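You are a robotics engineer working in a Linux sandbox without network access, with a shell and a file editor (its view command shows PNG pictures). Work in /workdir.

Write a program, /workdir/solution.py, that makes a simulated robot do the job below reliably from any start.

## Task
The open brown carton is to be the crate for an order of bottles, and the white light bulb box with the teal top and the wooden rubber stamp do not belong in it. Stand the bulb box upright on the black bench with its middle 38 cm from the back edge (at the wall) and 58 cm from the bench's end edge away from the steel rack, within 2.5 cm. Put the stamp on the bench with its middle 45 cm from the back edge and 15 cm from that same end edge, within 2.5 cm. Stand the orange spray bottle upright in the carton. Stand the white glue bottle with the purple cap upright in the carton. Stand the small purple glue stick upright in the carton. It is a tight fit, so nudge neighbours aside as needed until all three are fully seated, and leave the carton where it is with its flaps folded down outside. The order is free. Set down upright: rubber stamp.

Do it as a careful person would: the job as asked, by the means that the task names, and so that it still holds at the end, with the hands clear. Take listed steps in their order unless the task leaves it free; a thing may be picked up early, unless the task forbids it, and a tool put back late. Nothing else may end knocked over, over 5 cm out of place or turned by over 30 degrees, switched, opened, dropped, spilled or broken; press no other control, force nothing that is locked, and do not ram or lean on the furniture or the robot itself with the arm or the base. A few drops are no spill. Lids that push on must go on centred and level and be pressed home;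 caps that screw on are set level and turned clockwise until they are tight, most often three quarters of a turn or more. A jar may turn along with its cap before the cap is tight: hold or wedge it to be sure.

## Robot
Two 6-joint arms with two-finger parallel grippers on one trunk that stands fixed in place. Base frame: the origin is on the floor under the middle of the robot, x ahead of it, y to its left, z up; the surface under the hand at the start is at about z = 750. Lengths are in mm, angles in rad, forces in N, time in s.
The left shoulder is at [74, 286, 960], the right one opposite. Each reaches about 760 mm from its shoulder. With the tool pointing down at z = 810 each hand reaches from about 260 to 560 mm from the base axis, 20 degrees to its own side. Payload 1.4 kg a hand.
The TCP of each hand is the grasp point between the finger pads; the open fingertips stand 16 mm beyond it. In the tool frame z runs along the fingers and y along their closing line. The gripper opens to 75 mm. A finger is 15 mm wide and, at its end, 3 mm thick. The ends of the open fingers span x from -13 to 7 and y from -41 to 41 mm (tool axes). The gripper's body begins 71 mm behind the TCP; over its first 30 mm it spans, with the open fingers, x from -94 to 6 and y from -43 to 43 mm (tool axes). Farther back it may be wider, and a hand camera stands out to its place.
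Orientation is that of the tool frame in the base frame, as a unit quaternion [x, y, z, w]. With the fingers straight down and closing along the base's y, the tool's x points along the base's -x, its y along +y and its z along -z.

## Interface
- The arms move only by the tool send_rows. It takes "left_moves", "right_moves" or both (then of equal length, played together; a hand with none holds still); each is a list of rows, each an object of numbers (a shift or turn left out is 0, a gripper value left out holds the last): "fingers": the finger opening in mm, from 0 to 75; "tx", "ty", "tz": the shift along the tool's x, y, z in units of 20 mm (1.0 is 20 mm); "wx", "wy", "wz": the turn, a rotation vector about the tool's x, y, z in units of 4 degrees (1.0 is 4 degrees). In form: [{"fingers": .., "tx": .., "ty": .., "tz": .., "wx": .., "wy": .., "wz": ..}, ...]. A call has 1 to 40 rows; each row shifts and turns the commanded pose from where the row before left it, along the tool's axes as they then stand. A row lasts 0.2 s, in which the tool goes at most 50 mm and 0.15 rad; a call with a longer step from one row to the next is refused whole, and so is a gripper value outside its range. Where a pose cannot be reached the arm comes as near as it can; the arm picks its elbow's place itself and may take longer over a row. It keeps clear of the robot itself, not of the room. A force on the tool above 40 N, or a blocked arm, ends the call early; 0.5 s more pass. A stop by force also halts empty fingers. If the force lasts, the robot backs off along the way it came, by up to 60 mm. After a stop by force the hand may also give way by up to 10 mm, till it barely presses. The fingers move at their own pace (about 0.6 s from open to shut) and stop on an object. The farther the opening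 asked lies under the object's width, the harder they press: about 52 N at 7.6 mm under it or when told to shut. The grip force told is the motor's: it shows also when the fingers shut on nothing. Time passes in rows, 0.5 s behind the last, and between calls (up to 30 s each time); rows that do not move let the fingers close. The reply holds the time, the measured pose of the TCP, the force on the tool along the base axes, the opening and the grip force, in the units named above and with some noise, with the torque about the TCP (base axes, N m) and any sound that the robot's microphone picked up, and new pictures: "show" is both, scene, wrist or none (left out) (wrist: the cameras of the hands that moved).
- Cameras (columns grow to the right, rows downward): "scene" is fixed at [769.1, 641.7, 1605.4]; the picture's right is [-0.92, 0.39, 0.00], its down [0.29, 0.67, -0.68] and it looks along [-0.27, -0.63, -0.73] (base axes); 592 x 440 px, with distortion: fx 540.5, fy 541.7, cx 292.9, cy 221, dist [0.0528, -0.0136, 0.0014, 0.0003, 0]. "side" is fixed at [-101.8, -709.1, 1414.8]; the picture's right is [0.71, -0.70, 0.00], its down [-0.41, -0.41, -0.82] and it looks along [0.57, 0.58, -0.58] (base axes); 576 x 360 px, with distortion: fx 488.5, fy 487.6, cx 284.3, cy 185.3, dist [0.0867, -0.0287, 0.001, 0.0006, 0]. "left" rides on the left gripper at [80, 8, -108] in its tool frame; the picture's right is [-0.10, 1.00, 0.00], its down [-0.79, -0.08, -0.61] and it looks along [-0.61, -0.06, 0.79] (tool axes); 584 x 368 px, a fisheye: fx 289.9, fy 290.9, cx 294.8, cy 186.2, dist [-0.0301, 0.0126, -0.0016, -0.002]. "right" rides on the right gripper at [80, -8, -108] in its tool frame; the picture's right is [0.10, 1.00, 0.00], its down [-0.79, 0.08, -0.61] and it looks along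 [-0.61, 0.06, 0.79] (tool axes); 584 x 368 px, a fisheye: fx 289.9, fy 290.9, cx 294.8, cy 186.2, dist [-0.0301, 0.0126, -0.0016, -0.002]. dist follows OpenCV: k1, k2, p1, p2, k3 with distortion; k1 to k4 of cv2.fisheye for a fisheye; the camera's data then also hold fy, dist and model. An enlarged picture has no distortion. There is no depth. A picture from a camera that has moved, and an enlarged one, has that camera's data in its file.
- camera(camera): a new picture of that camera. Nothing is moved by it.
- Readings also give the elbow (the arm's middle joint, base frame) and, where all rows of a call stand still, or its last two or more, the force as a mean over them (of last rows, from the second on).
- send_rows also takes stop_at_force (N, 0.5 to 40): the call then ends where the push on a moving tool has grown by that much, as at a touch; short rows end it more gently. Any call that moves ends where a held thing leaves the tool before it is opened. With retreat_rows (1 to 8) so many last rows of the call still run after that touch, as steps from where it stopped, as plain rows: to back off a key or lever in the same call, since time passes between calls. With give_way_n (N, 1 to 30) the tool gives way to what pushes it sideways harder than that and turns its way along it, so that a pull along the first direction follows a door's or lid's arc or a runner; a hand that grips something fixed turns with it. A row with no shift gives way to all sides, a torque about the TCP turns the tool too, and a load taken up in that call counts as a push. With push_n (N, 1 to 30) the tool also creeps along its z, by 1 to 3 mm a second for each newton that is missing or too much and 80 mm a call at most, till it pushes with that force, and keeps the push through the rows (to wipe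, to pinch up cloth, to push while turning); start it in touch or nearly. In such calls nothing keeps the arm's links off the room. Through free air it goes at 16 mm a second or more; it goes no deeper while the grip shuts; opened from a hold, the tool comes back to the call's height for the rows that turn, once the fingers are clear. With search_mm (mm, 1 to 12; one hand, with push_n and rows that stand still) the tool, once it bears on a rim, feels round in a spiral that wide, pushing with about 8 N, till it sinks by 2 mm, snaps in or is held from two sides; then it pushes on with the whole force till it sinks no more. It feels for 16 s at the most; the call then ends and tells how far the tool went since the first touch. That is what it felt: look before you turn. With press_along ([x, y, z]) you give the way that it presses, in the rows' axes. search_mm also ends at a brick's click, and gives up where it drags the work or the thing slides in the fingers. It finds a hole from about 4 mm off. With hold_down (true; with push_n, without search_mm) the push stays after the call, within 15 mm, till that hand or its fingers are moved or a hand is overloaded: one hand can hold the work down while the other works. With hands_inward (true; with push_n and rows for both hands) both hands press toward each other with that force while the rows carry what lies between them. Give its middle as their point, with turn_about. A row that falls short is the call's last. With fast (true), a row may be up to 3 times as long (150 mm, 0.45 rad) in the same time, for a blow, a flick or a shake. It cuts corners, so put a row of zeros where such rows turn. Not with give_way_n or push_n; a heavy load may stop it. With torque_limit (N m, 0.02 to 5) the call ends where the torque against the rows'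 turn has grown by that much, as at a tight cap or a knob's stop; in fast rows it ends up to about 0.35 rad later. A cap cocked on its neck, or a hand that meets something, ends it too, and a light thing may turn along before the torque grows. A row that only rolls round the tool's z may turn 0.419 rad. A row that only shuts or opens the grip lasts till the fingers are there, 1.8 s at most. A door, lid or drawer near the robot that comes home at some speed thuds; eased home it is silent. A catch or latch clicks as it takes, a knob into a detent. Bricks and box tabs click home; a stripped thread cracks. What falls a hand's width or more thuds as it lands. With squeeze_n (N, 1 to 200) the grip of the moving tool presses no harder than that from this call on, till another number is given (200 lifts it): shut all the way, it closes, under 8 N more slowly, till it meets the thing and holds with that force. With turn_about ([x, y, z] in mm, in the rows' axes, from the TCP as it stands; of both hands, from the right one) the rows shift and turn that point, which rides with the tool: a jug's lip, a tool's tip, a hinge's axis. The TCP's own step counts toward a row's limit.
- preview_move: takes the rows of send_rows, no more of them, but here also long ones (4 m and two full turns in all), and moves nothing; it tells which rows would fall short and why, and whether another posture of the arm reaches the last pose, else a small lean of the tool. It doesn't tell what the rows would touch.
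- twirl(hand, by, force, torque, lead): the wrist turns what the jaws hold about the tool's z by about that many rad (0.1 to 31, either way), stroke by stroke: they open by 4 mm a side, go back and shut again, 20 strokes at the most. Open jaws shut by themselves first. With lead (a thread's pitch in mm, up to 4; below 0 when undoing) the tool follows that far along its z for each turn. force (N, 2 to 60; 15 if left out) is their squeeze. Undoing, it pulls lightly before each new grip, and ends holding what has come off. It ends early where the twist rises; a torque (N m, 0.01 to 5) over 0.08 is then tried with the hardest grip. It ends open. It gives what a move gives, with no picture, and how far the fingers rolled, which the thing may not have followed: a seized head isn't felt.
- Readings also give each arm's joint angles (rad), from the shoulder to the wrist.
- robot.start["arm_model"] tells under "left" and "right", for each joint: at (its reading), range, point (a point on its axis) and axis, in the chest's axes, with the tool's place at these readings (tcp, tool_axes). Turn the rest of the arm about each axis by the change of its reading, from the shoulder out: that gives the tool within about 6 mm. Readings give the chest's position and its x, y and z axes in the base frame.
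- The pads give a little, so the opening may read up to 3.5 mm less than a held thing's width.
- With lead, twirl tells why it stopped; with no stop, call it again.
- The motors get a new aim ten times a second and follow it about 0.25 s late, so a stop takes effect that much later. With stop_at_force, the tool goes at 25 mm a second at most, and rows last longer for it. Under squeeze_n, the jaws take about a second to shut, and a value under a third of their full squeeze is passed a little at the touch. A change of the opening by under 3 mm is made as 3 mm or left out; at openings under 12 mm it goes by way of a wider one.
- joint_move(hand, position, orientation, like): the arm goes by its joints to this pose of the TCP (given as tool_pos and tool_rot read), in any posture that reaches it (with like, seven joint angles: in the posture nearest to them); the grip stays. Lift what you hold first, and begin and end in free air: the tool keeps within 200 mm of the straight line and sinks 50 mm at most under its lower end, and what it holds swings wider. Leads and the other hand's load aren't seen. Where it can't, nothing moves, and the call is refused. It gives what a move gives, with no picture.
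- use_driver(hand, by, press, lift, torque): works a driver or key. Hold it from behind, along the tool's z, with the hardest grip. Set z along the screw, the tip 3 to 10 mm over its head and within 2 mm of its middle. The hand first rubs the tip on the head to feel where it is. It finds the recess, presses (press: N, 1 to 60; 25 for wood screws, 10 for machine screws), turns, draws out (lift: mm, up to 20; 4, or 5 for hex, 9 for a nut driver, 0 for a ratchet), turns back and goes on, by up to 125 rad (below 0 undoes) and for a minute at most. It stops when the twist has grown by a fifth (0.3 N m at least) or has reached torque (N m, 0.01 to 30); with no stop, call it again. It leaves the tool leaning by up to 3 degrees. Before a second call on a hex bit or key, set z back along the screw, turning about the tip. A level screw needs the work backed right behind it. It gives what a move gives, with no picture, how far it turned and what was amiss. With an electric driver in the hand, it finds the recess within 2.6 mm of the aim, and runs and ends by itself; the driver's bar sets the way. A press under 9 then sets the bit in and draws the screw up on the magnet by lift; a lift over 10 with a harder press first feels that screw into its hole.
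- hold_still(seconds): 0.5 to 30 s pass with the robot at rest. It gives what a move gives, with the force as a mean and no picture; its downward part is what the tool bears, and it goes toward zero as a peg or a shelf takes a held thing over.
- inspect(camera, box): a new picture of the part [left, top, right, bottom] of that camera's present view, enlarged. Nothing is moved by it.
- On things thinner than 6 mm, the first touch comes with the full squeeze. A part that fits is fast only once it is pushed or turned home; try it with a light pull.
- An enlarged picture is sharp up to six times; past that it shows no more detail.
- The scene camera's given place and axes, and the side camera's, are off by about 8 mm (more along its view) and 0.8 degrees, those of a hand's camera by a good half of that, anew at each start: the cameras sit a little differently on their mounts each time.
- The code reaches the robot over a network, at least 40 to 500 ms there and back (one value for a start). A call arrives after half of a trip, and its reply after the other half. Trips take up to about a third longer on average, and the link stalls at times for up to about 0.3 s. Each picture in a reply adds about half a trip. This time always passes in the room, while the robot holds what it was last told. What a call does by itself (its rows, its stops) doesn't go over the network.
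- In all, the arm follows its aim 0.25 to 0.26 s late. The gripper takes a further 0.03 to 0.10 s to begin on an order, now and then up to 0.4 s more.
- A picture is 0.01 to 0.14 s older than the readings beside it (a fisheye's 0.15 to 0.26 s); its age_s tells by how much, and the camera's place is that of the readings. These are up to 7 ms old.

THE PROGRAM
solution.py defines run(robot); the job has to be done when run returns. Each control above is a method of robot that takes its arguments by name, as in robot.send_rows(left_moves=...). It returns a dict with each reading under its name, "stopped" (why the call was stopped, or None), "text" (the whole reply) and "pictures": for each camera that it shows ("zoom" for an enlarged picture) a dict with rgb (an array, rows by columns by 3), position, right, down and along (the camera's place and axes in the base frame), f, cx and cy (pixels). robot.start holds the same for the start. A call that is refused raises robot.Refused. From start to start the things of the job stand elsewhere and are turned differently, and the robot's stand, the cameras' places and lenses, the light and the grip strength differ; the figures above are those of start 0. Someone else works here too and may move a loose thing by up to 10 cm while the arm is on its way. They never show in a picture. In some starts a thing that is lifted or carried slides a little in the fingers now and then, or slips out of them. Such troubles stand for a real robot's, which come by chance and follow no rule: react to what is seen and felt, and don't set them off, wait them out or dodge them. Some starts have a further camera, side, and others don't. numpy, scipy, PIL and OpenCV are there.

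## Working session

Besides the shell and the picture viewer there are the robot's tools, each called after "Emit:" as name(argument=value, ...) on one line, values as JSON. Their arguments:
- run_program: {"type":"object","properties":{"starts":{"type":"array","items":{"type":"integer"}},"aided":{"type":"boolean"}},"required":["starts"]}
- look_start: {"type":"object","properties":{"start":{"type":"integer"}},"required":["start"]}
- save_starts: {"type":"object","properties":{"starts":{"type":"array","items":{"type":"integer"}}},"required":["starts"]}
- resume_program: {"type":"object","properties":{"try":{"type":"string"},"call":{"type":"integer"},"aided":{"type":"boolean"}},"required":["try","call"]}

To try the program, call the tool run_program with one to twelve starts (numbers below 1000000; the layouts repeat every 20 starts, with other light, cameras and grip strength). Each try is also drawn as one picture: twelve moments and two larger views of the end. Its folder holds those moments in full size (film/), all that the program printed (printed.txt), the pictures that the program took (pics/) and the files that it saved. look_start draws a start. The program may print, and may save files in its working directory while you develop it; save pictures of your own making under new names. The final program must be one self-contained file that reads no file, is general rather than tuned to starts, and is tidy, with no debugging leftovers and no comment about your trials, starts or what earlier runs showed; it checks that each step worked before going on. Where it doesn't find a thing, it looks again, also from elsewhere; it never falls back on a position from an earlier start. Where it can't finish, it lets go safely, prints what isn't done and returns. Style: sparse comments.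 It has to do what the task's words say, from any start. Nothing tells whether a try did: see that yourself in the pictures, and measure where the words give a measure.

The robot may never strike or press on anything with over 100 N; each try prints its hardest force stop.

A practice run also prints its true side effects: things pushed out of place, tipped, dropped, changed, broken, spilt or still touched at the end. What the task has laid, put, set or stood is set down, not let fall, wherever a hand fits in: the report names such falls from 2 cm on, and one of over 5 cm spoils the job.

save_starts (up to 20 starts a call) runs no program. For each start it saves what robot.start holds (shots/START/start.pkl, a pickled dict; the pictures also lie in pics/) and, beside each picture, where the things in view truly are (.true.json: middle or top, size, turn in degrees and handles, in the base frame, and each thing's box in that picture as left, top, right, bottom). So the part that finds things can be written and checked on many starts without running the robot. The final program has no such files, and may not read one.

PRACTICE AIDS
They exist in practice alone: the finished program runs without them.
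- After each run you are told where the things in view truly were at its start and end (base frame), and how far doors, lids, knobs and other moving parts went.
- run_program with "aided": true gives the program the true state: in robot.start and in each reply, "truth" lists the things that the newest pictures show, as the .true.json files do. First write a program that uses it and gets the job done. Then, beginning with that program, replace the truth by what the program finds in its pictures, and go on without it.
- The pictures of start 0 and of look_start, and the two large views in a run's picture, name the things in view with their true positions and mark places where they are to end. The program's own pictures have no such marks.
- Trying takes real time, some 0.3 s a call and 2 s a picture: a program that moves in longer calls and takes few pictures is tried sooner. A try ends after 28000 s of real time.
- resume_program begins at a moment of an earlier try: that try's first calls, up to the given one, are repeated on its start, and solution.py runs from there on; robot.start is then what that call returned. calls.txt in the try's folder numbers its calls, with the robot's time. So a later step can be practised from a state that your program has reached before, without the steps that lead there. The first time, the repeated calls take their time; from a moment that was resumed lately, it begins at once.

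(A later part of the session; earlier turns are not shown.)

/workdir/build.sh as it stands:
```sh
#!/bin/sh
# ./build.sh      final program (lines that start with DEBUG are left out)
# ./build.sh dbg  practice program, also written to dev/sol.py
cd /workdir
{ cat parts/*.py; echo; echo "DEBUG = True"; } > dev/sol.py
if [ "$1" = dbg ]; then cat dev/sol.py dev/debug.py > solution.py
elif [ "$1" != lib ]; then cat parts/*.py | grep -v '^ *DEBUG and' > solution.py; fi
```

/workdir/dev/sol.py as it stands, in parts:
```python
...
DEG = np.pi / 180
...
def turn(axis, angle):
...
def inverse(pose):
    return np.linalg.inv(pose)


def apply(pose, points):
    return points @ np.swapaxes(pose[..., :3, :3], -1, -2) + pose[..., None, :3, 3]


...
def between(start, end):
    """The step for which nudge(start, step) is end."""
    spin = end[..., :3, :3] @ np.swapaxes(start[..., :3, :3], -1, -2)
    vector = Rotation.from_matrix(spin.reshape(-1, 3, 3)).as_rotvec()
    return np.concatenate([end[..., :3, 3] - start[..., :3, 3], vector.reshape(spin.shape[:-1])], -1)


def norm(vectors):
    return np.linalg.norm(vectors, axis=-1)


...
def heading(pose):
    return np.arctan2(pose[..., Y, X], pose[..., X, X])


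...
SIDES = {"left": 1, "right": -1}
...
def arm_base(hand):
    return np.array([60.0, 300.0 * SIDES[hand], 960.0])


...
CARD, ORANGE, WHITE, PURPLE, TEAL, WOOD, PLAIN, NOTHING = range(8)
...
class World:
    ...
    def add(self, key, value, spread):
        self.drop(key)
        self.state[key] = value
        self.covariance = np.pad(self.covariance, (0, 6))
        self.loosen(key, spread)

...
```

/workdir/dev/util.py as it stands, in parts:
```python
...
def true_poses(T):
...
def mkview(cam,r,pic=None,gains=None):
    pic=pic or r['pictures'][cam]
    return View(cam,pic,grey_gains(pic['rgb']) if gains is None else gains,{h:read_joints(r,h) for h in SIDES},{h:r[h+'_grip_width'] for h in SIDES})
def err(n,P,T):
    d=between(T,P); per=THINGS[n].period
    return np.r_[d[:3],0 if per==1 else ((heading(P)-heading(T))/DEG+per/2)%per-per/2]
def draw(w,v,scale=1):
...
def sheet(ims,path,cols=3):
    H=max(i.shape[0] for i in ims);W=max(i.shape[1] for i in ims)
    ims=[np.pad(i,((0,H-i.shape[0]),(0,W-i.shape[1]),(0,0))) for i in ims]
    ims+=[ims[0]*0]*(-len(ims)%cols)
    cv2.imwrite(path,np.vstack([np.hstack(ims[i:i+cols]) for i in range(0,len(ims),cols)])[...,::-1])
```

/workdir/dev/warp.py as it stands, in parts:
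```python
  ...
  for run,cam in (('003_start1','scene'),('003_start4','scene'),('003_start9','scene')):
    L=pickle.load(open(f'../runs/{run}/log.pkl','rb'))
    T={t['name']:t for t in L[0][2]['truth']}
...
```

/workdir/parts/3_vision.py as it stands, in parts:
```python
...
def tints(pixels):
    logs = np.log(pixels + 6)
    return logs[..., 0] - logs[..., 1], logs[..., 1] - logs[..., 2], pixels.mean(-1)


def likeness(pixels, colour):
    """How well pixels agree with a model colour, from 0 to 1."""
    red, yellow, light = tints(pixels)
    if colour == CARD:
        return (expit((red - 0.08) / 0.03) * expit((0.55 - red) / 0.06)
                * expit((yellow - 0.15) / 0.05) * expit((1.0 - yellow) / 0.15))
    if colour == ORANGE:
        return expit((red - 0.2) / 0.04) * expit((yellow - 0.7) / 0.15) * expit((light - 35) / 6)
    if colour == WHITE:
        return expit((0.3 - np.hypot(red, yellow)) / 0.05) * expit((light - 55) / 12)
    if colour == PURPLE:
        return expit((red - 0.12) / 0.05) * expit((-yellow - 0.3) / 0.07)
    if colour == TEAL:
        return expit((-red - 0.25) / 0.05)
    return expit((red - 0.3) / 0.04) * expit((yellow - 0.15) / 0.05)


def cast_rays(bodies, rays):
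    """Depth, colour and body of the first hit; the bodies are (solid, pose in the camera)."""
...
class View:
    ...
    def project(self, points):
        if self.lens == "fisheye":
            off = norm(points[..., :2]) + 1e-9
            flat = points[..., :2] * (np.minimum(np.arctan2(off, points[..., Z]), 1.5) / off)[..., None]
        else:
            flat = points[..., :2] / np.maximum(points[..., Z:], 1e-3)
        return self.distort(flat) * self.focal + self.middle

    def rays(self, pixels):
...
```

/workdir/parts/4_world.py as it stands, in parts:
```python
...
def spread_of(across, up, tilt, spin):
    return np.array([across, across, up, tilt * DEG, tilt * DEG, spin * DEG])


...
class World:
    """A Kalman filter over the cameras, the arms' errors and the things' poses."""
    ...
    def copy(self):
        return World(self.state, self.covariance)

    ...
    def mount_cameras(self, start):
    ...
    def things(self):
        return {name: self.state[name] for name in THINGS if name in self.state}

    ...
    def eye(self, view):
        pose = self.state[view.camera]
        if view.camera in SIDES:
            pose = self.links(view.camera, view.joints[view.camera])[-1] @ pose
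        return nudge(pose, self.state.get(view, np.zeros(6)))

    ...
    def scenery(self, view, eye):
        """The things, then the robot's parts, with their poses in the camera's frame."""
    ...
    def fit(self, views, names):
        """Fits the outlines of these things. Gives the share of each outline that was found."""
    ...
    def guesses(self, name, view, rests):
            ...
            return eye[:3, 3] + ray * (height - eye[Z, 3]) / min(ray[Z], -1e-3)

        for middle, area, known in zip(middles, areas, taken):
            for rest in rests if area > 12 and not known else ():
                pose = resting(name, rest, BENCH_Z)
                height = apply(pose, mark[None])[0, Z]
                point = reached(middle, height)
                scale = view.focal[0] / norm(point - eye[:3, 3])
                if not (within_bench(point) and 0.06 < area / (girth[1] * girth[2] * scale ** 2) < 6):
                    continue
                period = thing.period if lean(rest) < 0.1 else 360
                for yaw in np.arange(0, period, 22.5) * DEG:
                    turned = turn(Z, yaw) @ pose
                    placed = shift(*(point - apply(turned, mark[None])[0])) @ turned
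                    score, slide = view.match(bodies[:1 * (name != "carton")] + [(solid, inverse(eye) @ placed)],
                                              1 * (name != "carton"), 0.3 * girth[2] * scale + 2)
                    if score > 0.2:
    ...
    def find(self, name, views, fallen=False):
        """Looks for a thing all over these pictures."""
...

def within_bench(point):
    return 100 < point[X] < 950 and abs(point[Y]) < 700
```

```bash
cd /workdir; python3 - <<'E'
s=open('parts/3_vision.py').read()
s=s.replace("        return expit((-red - 0.25) / 0.05)\n","        return expit((-red - 0.2) / 0.04) * expit((0.12 - yellow) / 0.04)\n")
open('parts/3_vision.py','w').write(s)
s=open('parts/4_world.py').read()
s=s.replace("if not (within_bench(point) and 0.06","if not (within_reach(name, point) and 0.06")
s=s.replace('''def within_bench(point):
    return 100 < point[X] < 950 and abs(point[Y]) < 700
''','''def within_reach(name, point):
    """The carton stands where both arms get at it, the other things where one does."""
    reach = [norm(point[:2] - arm_base(hand)[:2]) for hand in SIDES]
    return point[X] > 100 and (max(reach) if name == "carton" else min(reach)) < 850
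''')
open('parts/4_world.py','w').write(s)
E
./build.sh lib; cd dev; cat > t_cal.py <<'E'
from util import *
sol.DEBUG=False
for run in sys.argv[1:]:
    L=pickle.load(open(f'../runs/{run}/log.pkl','rb')); s=L[0][2]; T=true_poses(s['truth'])
    w=World(); w.mount_cameras(s)
    F=[mkview(t,r) for t,h,r,c in L if t in('scene','side')]
    for n in ('carton','spray','glue','stick','box','stamp'):
        print(n,w.find(n,F),end='; ')
    print(); print(w.fit(F,list(w.things)))
    ims=[draw(w,v) for v in F]
    for t,h,r,c in L:
        if t!='hand': continue
        v=mkview(h,r); t0=time.time(); before=w.eye(v)
        sh=w.fit([v],list(w.things))
        d=between(before,v.pose)
        print(h,{k:round(float(a),2) for k,a in sh.items()},'moved',d[:3].round(1),(d[3:]/DEG).round(2),round(time.time()-t0,2))
        if 'stamp' not in w.state: print('stamp',w.find('stamp',[v]))
        ims.append(draw(w,v))
    G=T['carton']@inverse(w.state['carton'])
    if abs(heading(G))>2: G=T['carton']@turn(Z,np.pi)@inverse(w.state['carton'])
    print('gauge',between(T['carton'],w.state['carton'])[:3])
    for n,P in w.things.items(): print(n,err(n,G@P,T[n]))
    for h in SIDES: print(h,w.state[h,'joints']/DEG,w.state[h,'base'][:3,3])
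    sheet(ims[:2]+ims[2::2][:10],'t.png',3)
E
export OMP_NUM_THREADS=1; python3 t_cal.py 003_start1 003_start9 003_start4
```

```text
Traceback (most recent call last):
  File "/workdir/dev/t_cal.py", line 6, in <module>
    F=[mkview(t,r) for t,h,r,c in L if t in('scene','side')]
       ~~~~~~^^^^^
  File "/workdir/dev/util.py", line 24, in mkview
    return View(cam,pic,grey_gains(pic['rgb']) if gains is None else gains,{h:read_joints(r,h) for h in SIDES},{h:r[h+'_grip_width'] for h in SIDES})
                                                                              ~~~~~~~~~~~^^^^^
  File "/workdir/dev/sol.py", line 559, in read_joints
    return np.delete(reply[f"{hand}_joint angles"], 2)
                     ~~~~~^^^^^^^^^^^^^^^^^^^^^^^^
KeyError: 'left_joint angles'
```

View /workdir/dev/t.png

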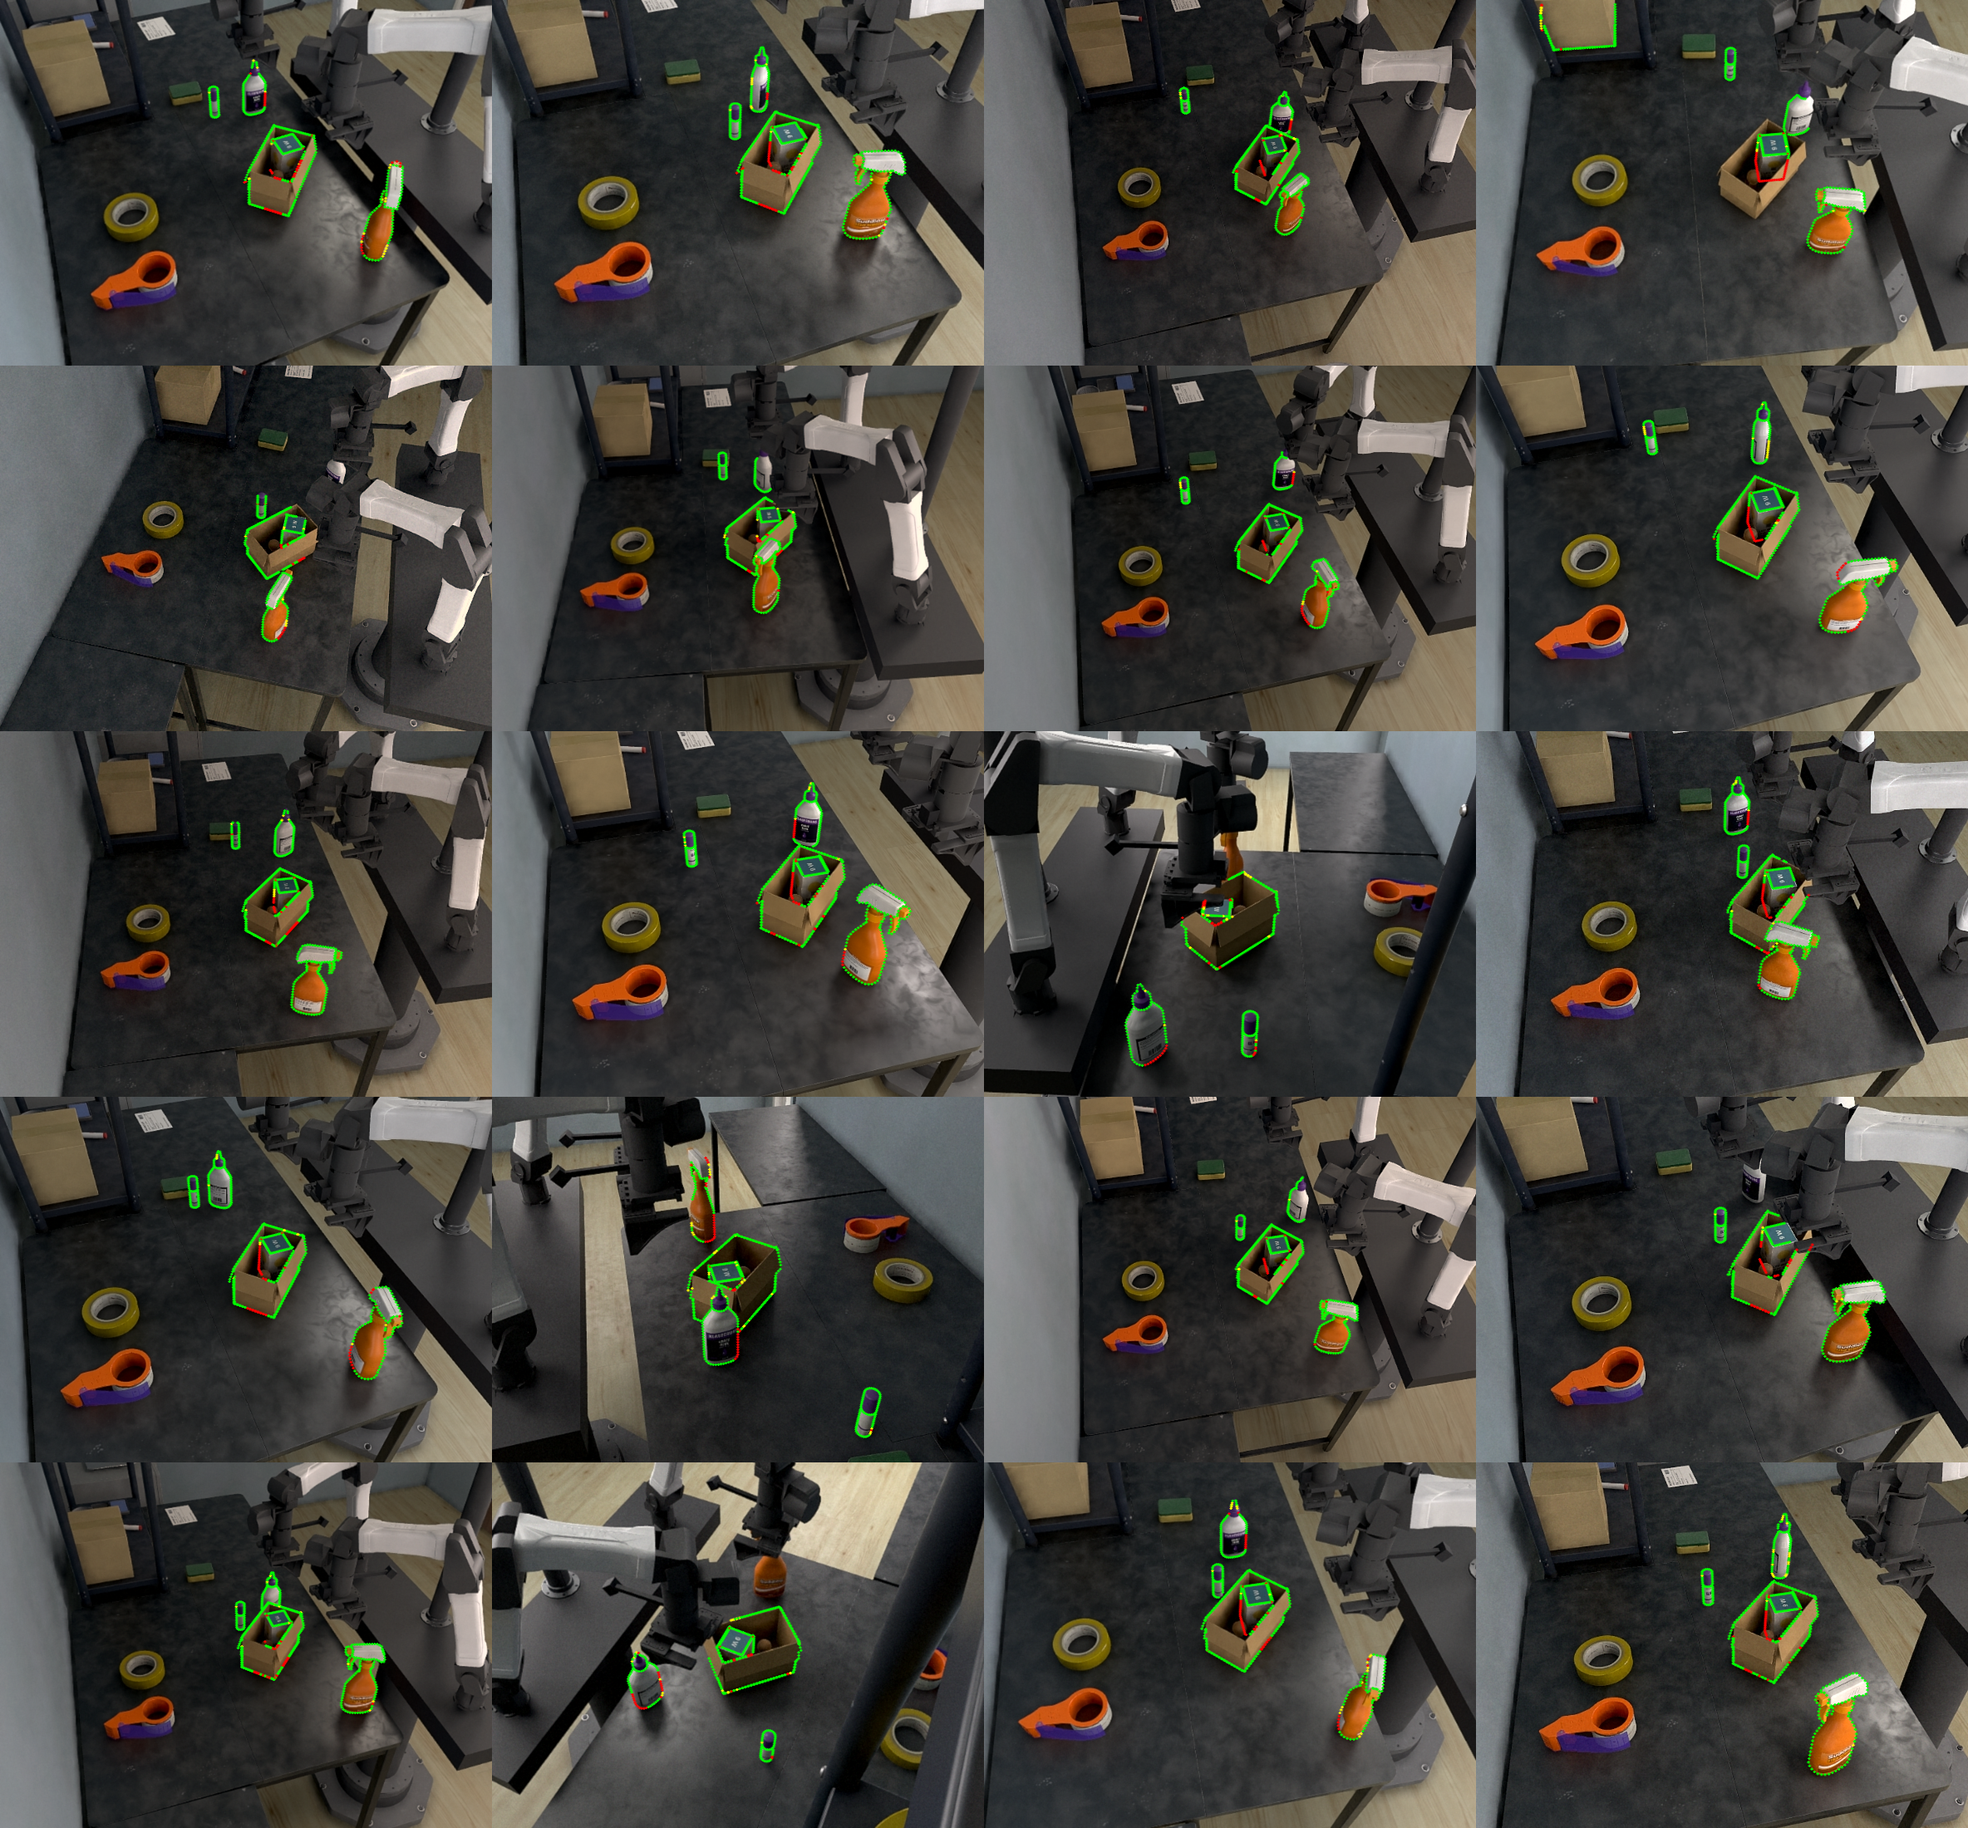

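```bash
cd /workdir/dev; python3 - <<'E'
s=open('t_cal.py').read()
s=s.replace("F=[mkview(t,r) for","first=[r for t,h,r,c in L if t=='hand'][0]\n    F=[mkview(t,{**first,'left_joint angles':first['right_joint angles']},r['pictures'][t]) for")
open('t_cal.py','w').write(s)
E
export OMP_NUM_THREADS=1; python3 t_cal.py 003_start1 003_start9 003_start4 | cut -c1-190 | awk '!/^(left|right) \{/ || NR%3==0'
```

```text
carton True; spray True; glue True; stick True; box True; stamp False; 
{'carton': np.float64(0.8225833685158914), 'box': np.float64(0.8427573202300677), 'stick': np.float64(0.9314490558104145), 'glue': np.float64(0.8232463553445009), 'spray': np.float64(0.78818
left {'carton': 0.86, 'box': 0.91, 'stick': 0.98, 'glue': 0.88} moved [-0.9  1.2  1.8] [3.04 0.95 2.51] 0.16
stamp True
left {'carton': 0.89, 'box': 0.98, 'stamp': 0.28, 'stick': 1.0, 'glue': 1.0} moved [-2.5 -1.4  0.2] [0.21 0.29 0.1 ] 0.06
left {'carton': 0.82, 'box': 0.91, 'glue': 0.85, 'spray': 0.95} moved [-0.7  0.2 -0.1] [ 0.04  0.07 -0.06] 0.06
left {'carton': 0.96, 'box': 0.91, 'stick': 0.98, 'glue': 0.9, 'spray': 0.91} moved [0.1 2.  1. ] [ 0.18 -0.07  0.38] 0.06
right {'carton': 0.89, 'box': 0.9, 'stamp': 0.29, 'spray': 0.57} moved [-1.3 -0.2  0.1] [-0.01 -0.02  0.17] 0.05
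right {'carton': 0.84, 'box': 0.97, 'stamp': 0.25, 'stick': 0.92, 'spray': 0.6} moved [-0.1  2.1  0.7] [-0.1   0.13 -0.14] 0.06
right {'carton': 0.93, 'box': 0.88, 'stick': 0.97, 'glue': 0.82, 'spray': 0.74} moved [0.5 0.9 0.3] [-0.1   0.04 -0.18] 0.06
gauge [-5.54  7.25 -0.15]
carton [ 0. -0.  0.  0.]
box [-0.59  0.39  1.37 -0.13]
stamp [374.06 131.81  -1.79  -4.53]
stick [ 0.06  0.19 -0.3   0.  ]
glue [ 0.52  0.33 -0.85  0.53]
spray [ 0.3  -0.19 -0.18  0.51]
left [-0.26 -0.32  0.24  2.65  2.4   1.83] [ 2.97  2.28 -5.73]
right [-0.3   0.31  0.51  3.69 -1.23  0.71] [ 8.93 -0.32 -0.23]
carton True; spray True; glue True; stick True; box True; stamp True; 
{'carton': np.float64(0.8948190887334082), 'box': np.float64(0.7986289972040123), 'stick': np.float64(0.9617217803387316), 'glue': np.float64(0.8701466077737183), 'spray': np.float64(0.82421
left {'carton': 0.91, 'box': 0.96, 'stick': 1.0, 'glue': 0.89, 'spray': 0.97} moved [-19.2   2.3   5.2] [-0.26  3.9   1.19] 0.2
left {'carton': 0.94, 'box': 0.99, 'stick': 1.0, 'glue': 0.94, 'spray': 0.92} moved [-1.  -0.8 -0.1] [ 0.03 -0.03 -0.07] 0.06
left {'carton': 0.9, 'box': 1.0, 'stick': 1.0, 'glue': 0.86, 'spray': 0.93} moved [ 0.9 -1.3  1.4] [0.16 0.01 0.23] 0.06
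right {'carton': 0.74, 'box': 0.87, 'stick': 0.97, 'glue': 1.0, 'spray': 0.74} moved [-12.6  -2.1   2.8] [-1.22  3.06 -0.99] 0.19
right {'carton': 0.73, 'box': 0.97, 'spray': 0.68} moved [-0.4  1.8  0.3] [-0.26  0.02  0.14] 0.05
right {'carton': 0.81, 'box': 0.96, 'stick': 0.98, 'spray': 0.85} moved [ 0.2 -1.  -0.7] [-0.14  0.08 -0.02] 0.05
gauge [-14.63  -0.09  -0.03]
carton [ 0. -0.  0.  0.]
box [-1.45 -0.46  1.06  0.04]
stamp [-97.37 176.2   -2.68   4.68]
stick [ 0.15  0.6  -0.37  0.  ]
glue [ 0.62  0.43 -0.23 -0.17]
spray [-0.7  -0.22 -0.5   0.49]
left [-0.93  0.34  0.77  1.57 -1.92  1.66] [-8.8   3.16 -0.33]
right [ 0.98 -0.03  0.34  2.32  1.8   1.12] [-4.1  -1.93 -1.86]
carton True; spray True; glue True; stick True; box True; stamp True; 
{'carton': np.float64(0.9064424100297043), 'box': np.float64(0.8534912244581313), 'stick': np.float64(0.910828078783313), 'glue': np.float64(0.8442790184967952), 'spray': np.float64(0.754677
left {'carton': 0.92, 'box': 0.97, 'stick': 0.97, 'spray': 0.9} moved [-6.1  4.8 -6.1] [-0.43 -0.96 -0.6 ] 0.08
left {'carton': 0.91, 'box': 1.0, 'stick': 1.0, 'glue': 0.83} moved [ 0.1 -0.6 -0.1] [-0.12  0.03 -0.06] 0.05
left {'carton': 0.92, 'box': 0.99, 'stick': 0.98, 'spray': 0.88} moved [-0.1  0.3 -0. ] [-0.09 -0.12  0.12] 0.05
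right {'carton': 0.91, 'box': 0.9, 'stick': 0.94, 'spray': 0.68} moved [-1.8 -3.6 -1.9] [-0.63  0.43 -0.54] 0.08
right {'carton': 0.89, 'box': 0.91, 'stick': 1.0, 'glue': 0.88, 'spray': 0.78} moved [ 0.8 -0.4 -0.3] [ 0.02 -0.14 -0.17] 0.05
right {'carton': 0.82, 'box': 0.92, 'stick': 1.0, 'spray': 0.73} moved [ 0.2 -0.9 -0.7] [ 0.09  0.07 -0.09] 0.06
gauge [-0.26 -0.07 -0.07]
carton [-0.  0.  0.  0.]
box [-0.98 -0.3   1.32 -0.23]
stamp [-34.09 242.7   -2.69  13.89]
stick [-0.06  0.08 -0.34  0.  ]
glue [ 0.37 -0.32 -0.38 -0.85]
spray [ 0.18  0.55 -0.11 -0.02]
left [ 0.01  0.25 -0.46 -3.24  0.3  -1.11] [-15.08  -0.18   0.21]
right [ 0.28 -0.11  0.52 -1.33  0.59 -5.07] [-1.79  2.34 -0.85]
```

View /workdir/dev/t.png

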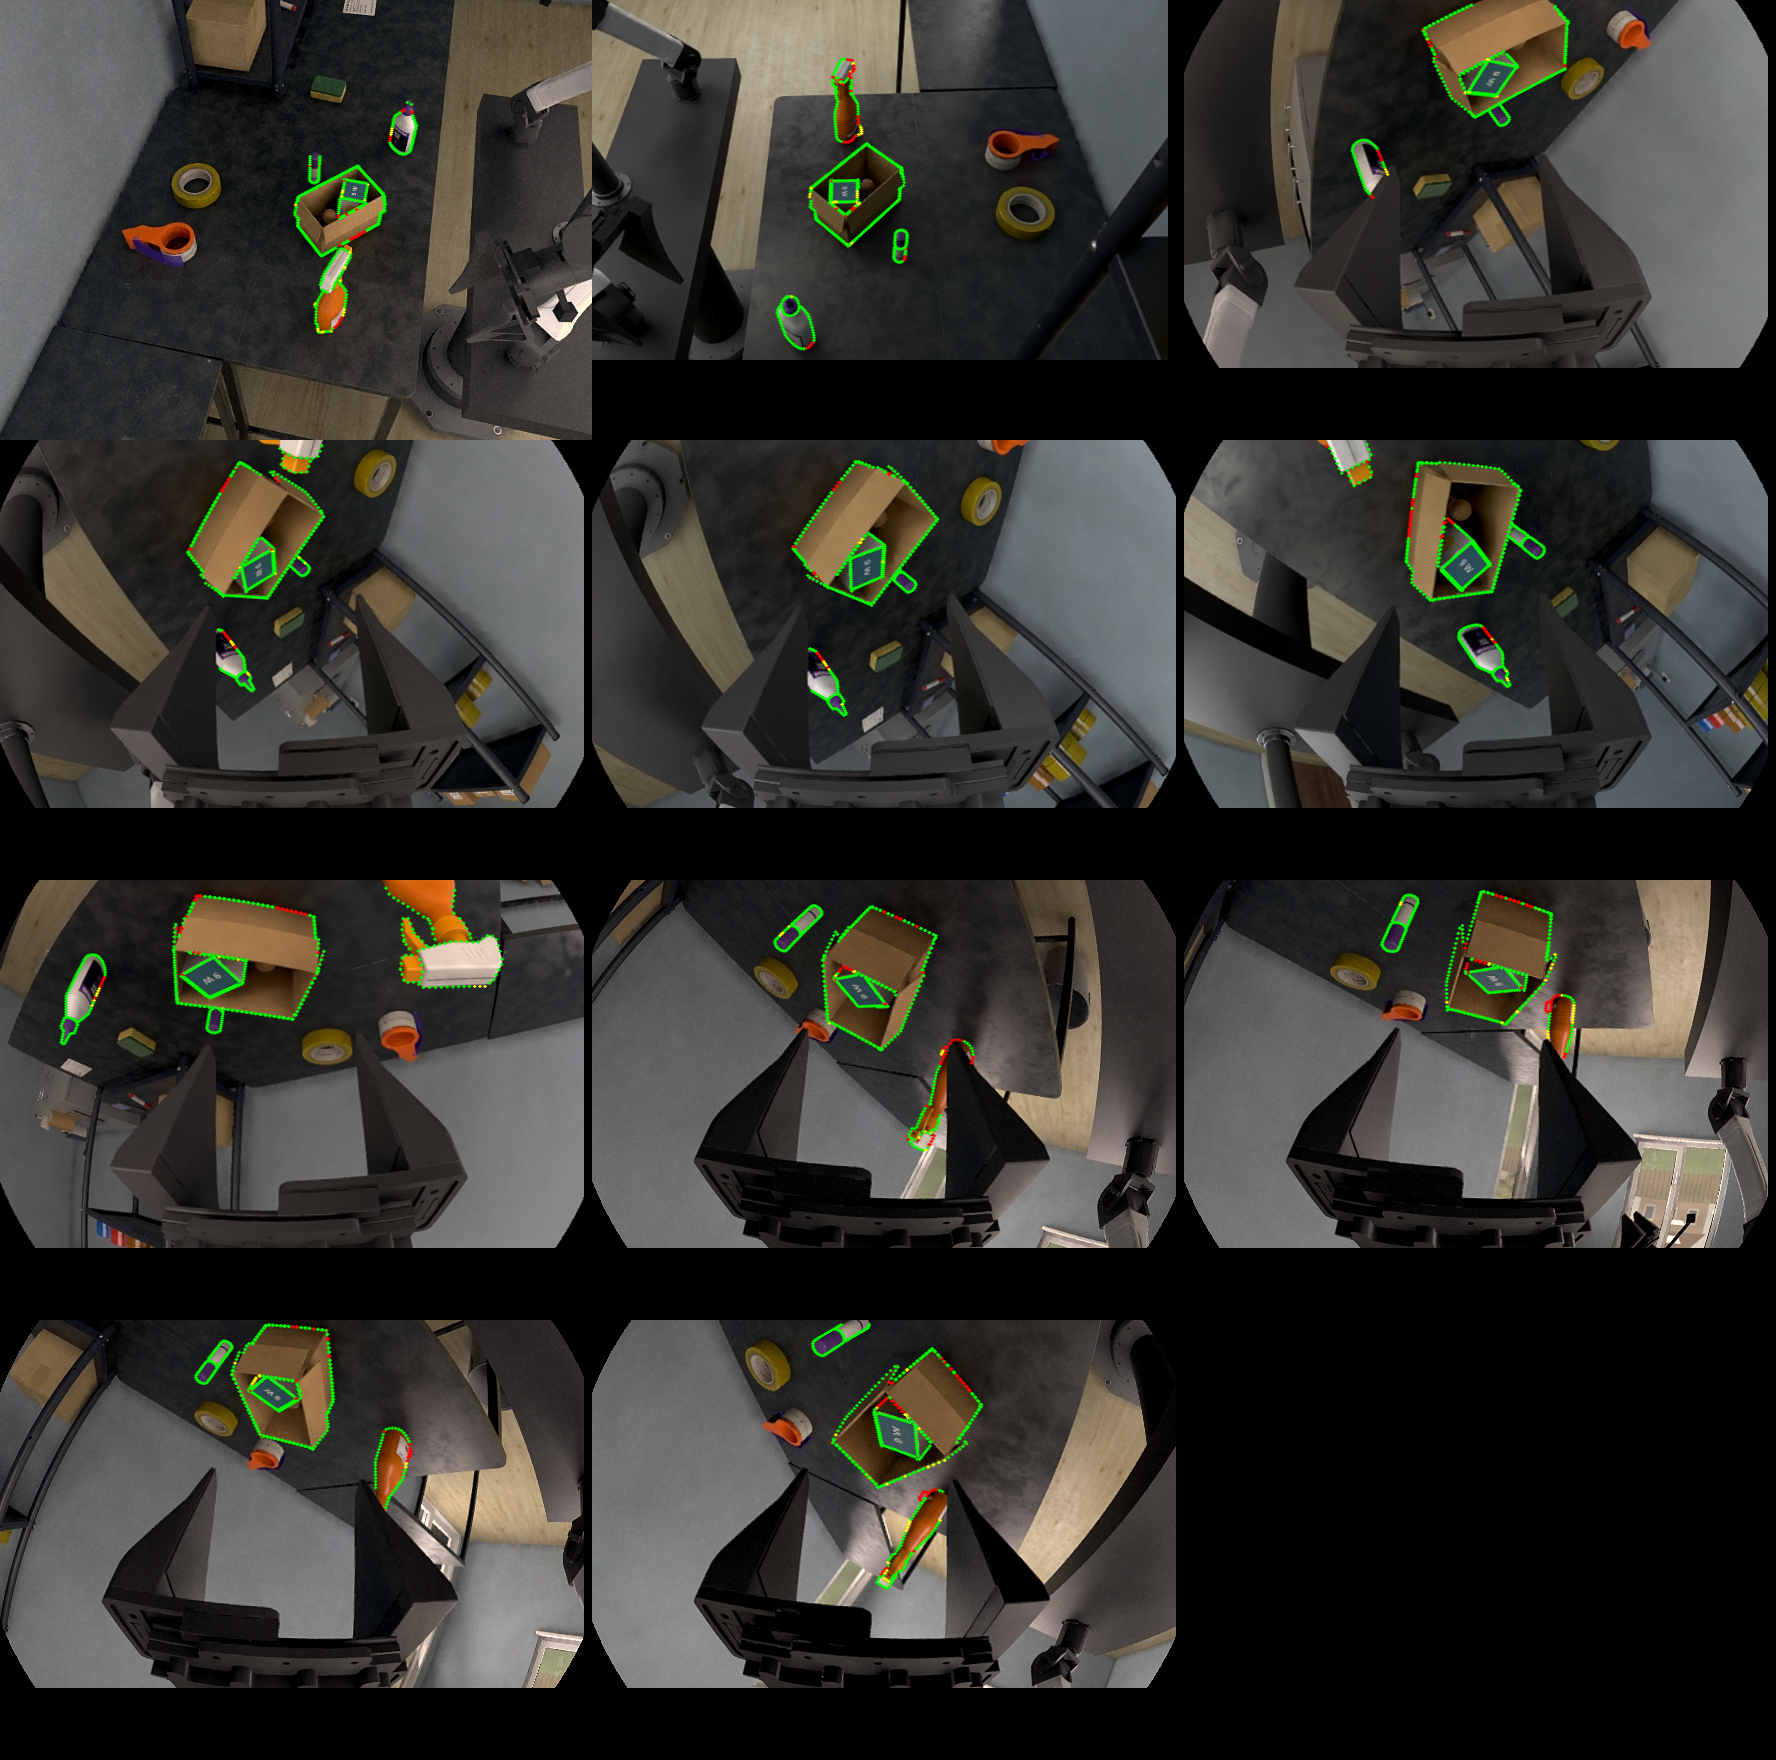

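```bash
cd /workdir/dev; cat > t_col.py <<'E'
from util import *
sol.DEBUG=False
crops=[]
def stats(w,v,T,tag):
    w=w.copy(); G=w.state['carton']@inverse(T['carton'])
    if abs(heading(G))>2: G=w.state['carton']@turn(Z,np.pi)@inverse(T['carton'])
    w.add('stamp',G@T['stamp'],spread_of(1,1,1,1))
    B=w.scenery(v,v.pose); H,W=v.image.shape[:2]
    px=np.stack(np.meshgrid(np.arange(W),np.arange(H)),-1).reshape(-1,2).astype(float)
    _,col,own=[a.reshape(H,W) for a in cast_rays(B,v.rays(px))]
    out=[]
    for c in (WOOD,CARD,ORANGE):
        m=cv2.erode((col==c).astype(np.uint8),np.ones((3,3)))>0
        if c==CARD: m&=cv2.dilate((col==WOOD).astype(np.uint8),np.ones((15,15)))>0
        if m.sum()<15: out.append('-'); continue
        r,y,l=tints(v.image[m]); q=lambda a:'%.2f/%.2f/%.2f'%tuple(np.percentile(a,[10,50,90]))
        out.append(f'r {q(r)} y {q(y)} l {np.median(l):.0f}')
    if out[0]!='-':
        print(tag,' | '.join(out))
        x,y=v.project(apply(inverse(v.pose)@w.state['stamp'],np.array([[0,0,50.]])))[0]
        crops.append(cv2.resize(cv2.getRectSubPix(np.clip(v.image*1.8,0,255).astype(np.uint8),(64,64),(x,y)),(192,192),interpolation=cv2.INTER_CUBIC))
for run in ('003_start1','003_start9','003_start4'):
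    L=pickle.load(open(f'../runs/{run}/log.pkl','rb')); s=L[0][2]; T=true_poses(s['truth'])
    w=World(); w.mount_cameras(s)
    first=[r for t,h,r,c in L if t=='hand'][0]
    F=[mkview(t,{**first,'left_joint angles':first['right_joint angles']},r['pictures'][t]) for t,h,r,c in L if t in('scene','side')]
    for n in ('carton','spray','glue','stick','box'): w.find(n,F)
    w.fit(F,list(w.things))
    for v in F: stats(w,v,T,run+v.camera)
    for t,h,r,c in L[::2]:
        if t=='hand':
            v=mkview(h,r); w.fit([v],list(w.things)); stats(w,v,T,run+h)
sheet(crops,'t.png',8)
E
export OMP_NUM_THREADS=1; python3 t_col.py
```

```text
003_start1scene r 0.26/0.30/0.35 y 0.29/0.41/0.55 l 79 | r 0.01/0.21/0.29 y 0.00/0.36/0.39 l 98 | r 0.37/0.62/0.67 y 0.45/1.16/2.08 l 104
003_start1side r 0.24/0.28/0.31 y 0.28/0.37/0.46 l 69 | r 0.17/0.24/1.02 y 0.15/0.52/1.15 l 40 | r 0.06/0.66/0.81 y 0.08/1.42/2.29 l 61
003_start1left r 0.37/0.39/0.43 y 0.49/0.56/0.67 l 51 | r 0.27/0.43/0.87 y 0.15/0.43/1.24 l 21 | r 0.49/0.53/0.59 y 0.97/1.51/1.97 l 93
003_start1left r 0.37/0.44/0.86 y 0.15/0.58/0.92 l 27 | r 0.26/0.35/0.73 y 0.15/0.43/1.12 l 23 | r 0.28/0.70/0.80 y 0.17/1.89/2.33 l 62
003_start1left r 0.36/0.39/0.42 y 0.49/0.58/0.74 l 49 | r 0.27/0.41/0.92 y 0.28/0.43/1.34 l 26 | r 0.52/0.72/0.77 y 1.10/1.96/2.49 l 85
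003_start1left r 0.36/0.38/0.39 y 0.52/0.54/0.59 l 50 | r 0.28/0.40/0.66 y 0.15/0.43/1.20 l 26 | r 0.49/0.53/0.54 y 0.93/1.52/1.92 l 94
003_start1right r 0.28/0.43/0.99 y 0.27/0.54/1.10 l 22 | r 0.17/0.27/0.80 y 0.28/0.57/1.10 l 32 | r 0.06/0.67/0.81 y 0.07/1.35/2.19 l 59
003_start1right r 0.27/0.37/0.82 y 0.16/0.51/1.07 l 34 | r 0.16/0.29/0.38 y 0.33/0.69/0.96 l 30 | r 0.05/0.66/0.81 y 0.06/1.17/2.05 l 55
003_start9scene r 0.28/0.32/0.37 y 0.33/0.43/0.59 l 79 | r 0.00/0.23/0.26 y 0.00/0.42/0.44 l 93 | r 0.05/0.65/0.71 y 0.05/1.55/2.52 l 96
003_start9side r 0.23/0.33/0.68 y 0.30/0.49/0.98 l 45 | r 0.20/0.27/0.89 y 0.29/0.66/1.17 l 32 | r 0.48/0.69/0.94 y 0.74/1.48/2.05 l 54
003_start9left r 0.29/0.34/0.38 y 0.45/0.58/0.80 l 48 | r 0.01/0.23/0.72 y 0.00/0.41/1.37 l 18 | r 0.44/0.49/0.64 y 1.04/1.36/1.73 l 62
003_start9left r 0.33/0.38/0.42 y 0.52/0.65/0.89 l 45 | r 0.22/0.26/0.39 y 0.39/0.45/1.05 l 65 | r 0.32/0.65/0.71 y 0.31/1.31/2.32 l 92
003_start9right r 0.22/0.29/0.78 y 0.00/0.32/0.48 l 36 | r 0.19/0.49/0.96 y 0.00/0.38/1.31 l 12 | r 0.42/0.64/0.81 y 0.57/1.42/2.14 l 75
003_start9right r 0.32/0.37/0.40 y 0.38/0.45/0.50 l 65 | r 0.27/0.33/0.39 y 0.40/0.52/0.70 l 65 | r 0.46/0.71/0.84 y 0.43/1.29/1.99 l 73
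003_start9right r 0.33/0.46/1.12 y 0.15/0.51/1.06 l 36 | r 0.22/0.42/0.63 y 0.33/0.84/1.34 l 29 | r 0.48/0.72/0.97 y 0.51/1.35/1.95 l 58
003_start4scene r 0.35/0.42/0.53 y 0.40/0.55/1.03 l 44 | r 0.23/0.28/0.60 y 0.15/0.42/0.98 l 78 | r 0.47/0.70/0.74 y 0.50/1.33/2.06 l 105
003_start4side r 0.26/0.35/0.76 y 0.16/0.51/0.96 l 26 | r 0.19/0.35/0.74 y 0.29/0.64/1.16 l 26 | r 0.47/0.70/0.84 y 0.53/1.61/2.05 l 41
003_start4left r 0.38/0.43/0.49 y 0.55/0.65/1.05 l 46 | r 0.27/0.29/0.58 y 0.40/0.44/1.31 l 114 | r 0.16/0.71/0.76 y 0.11/1.58/2.51 l 111
003_start4left r 0.36/0.40/0.90 y 0.46/0.58/0.93 l 48 | r 0.25/0.43/0.65 y 0.35/0.44/1.47 l 25 | -
003_start4left r 0.31/0.47/1.08 y 0.00/0.53/1.05 l 18 | r 0.20/0.23/0.64 y 0.34/0.40/1.46 l 82 | r 0.42/0.65/0.75 y 0.63/1.70/2.51 l 87
003_start4right r 0.35/0.42/0.56 y 0.42/0.60/0.90 l 46 | r 0.26/0.30/0.54 y 0.38/0.44/1.34 l 82 | r 0.44/0.71/0.83 y 0.36/1.56/2.34 l 84
003_start4right r 0.25/0.30/0.34 y 0.32/0.42/0.48 l 65 | r 0.00/0.54/0.92 y 0.00/0.92/1.35 l 12 | r 0.46/0.65/0.80 y 0.38/1.52/2.26 l 59
```

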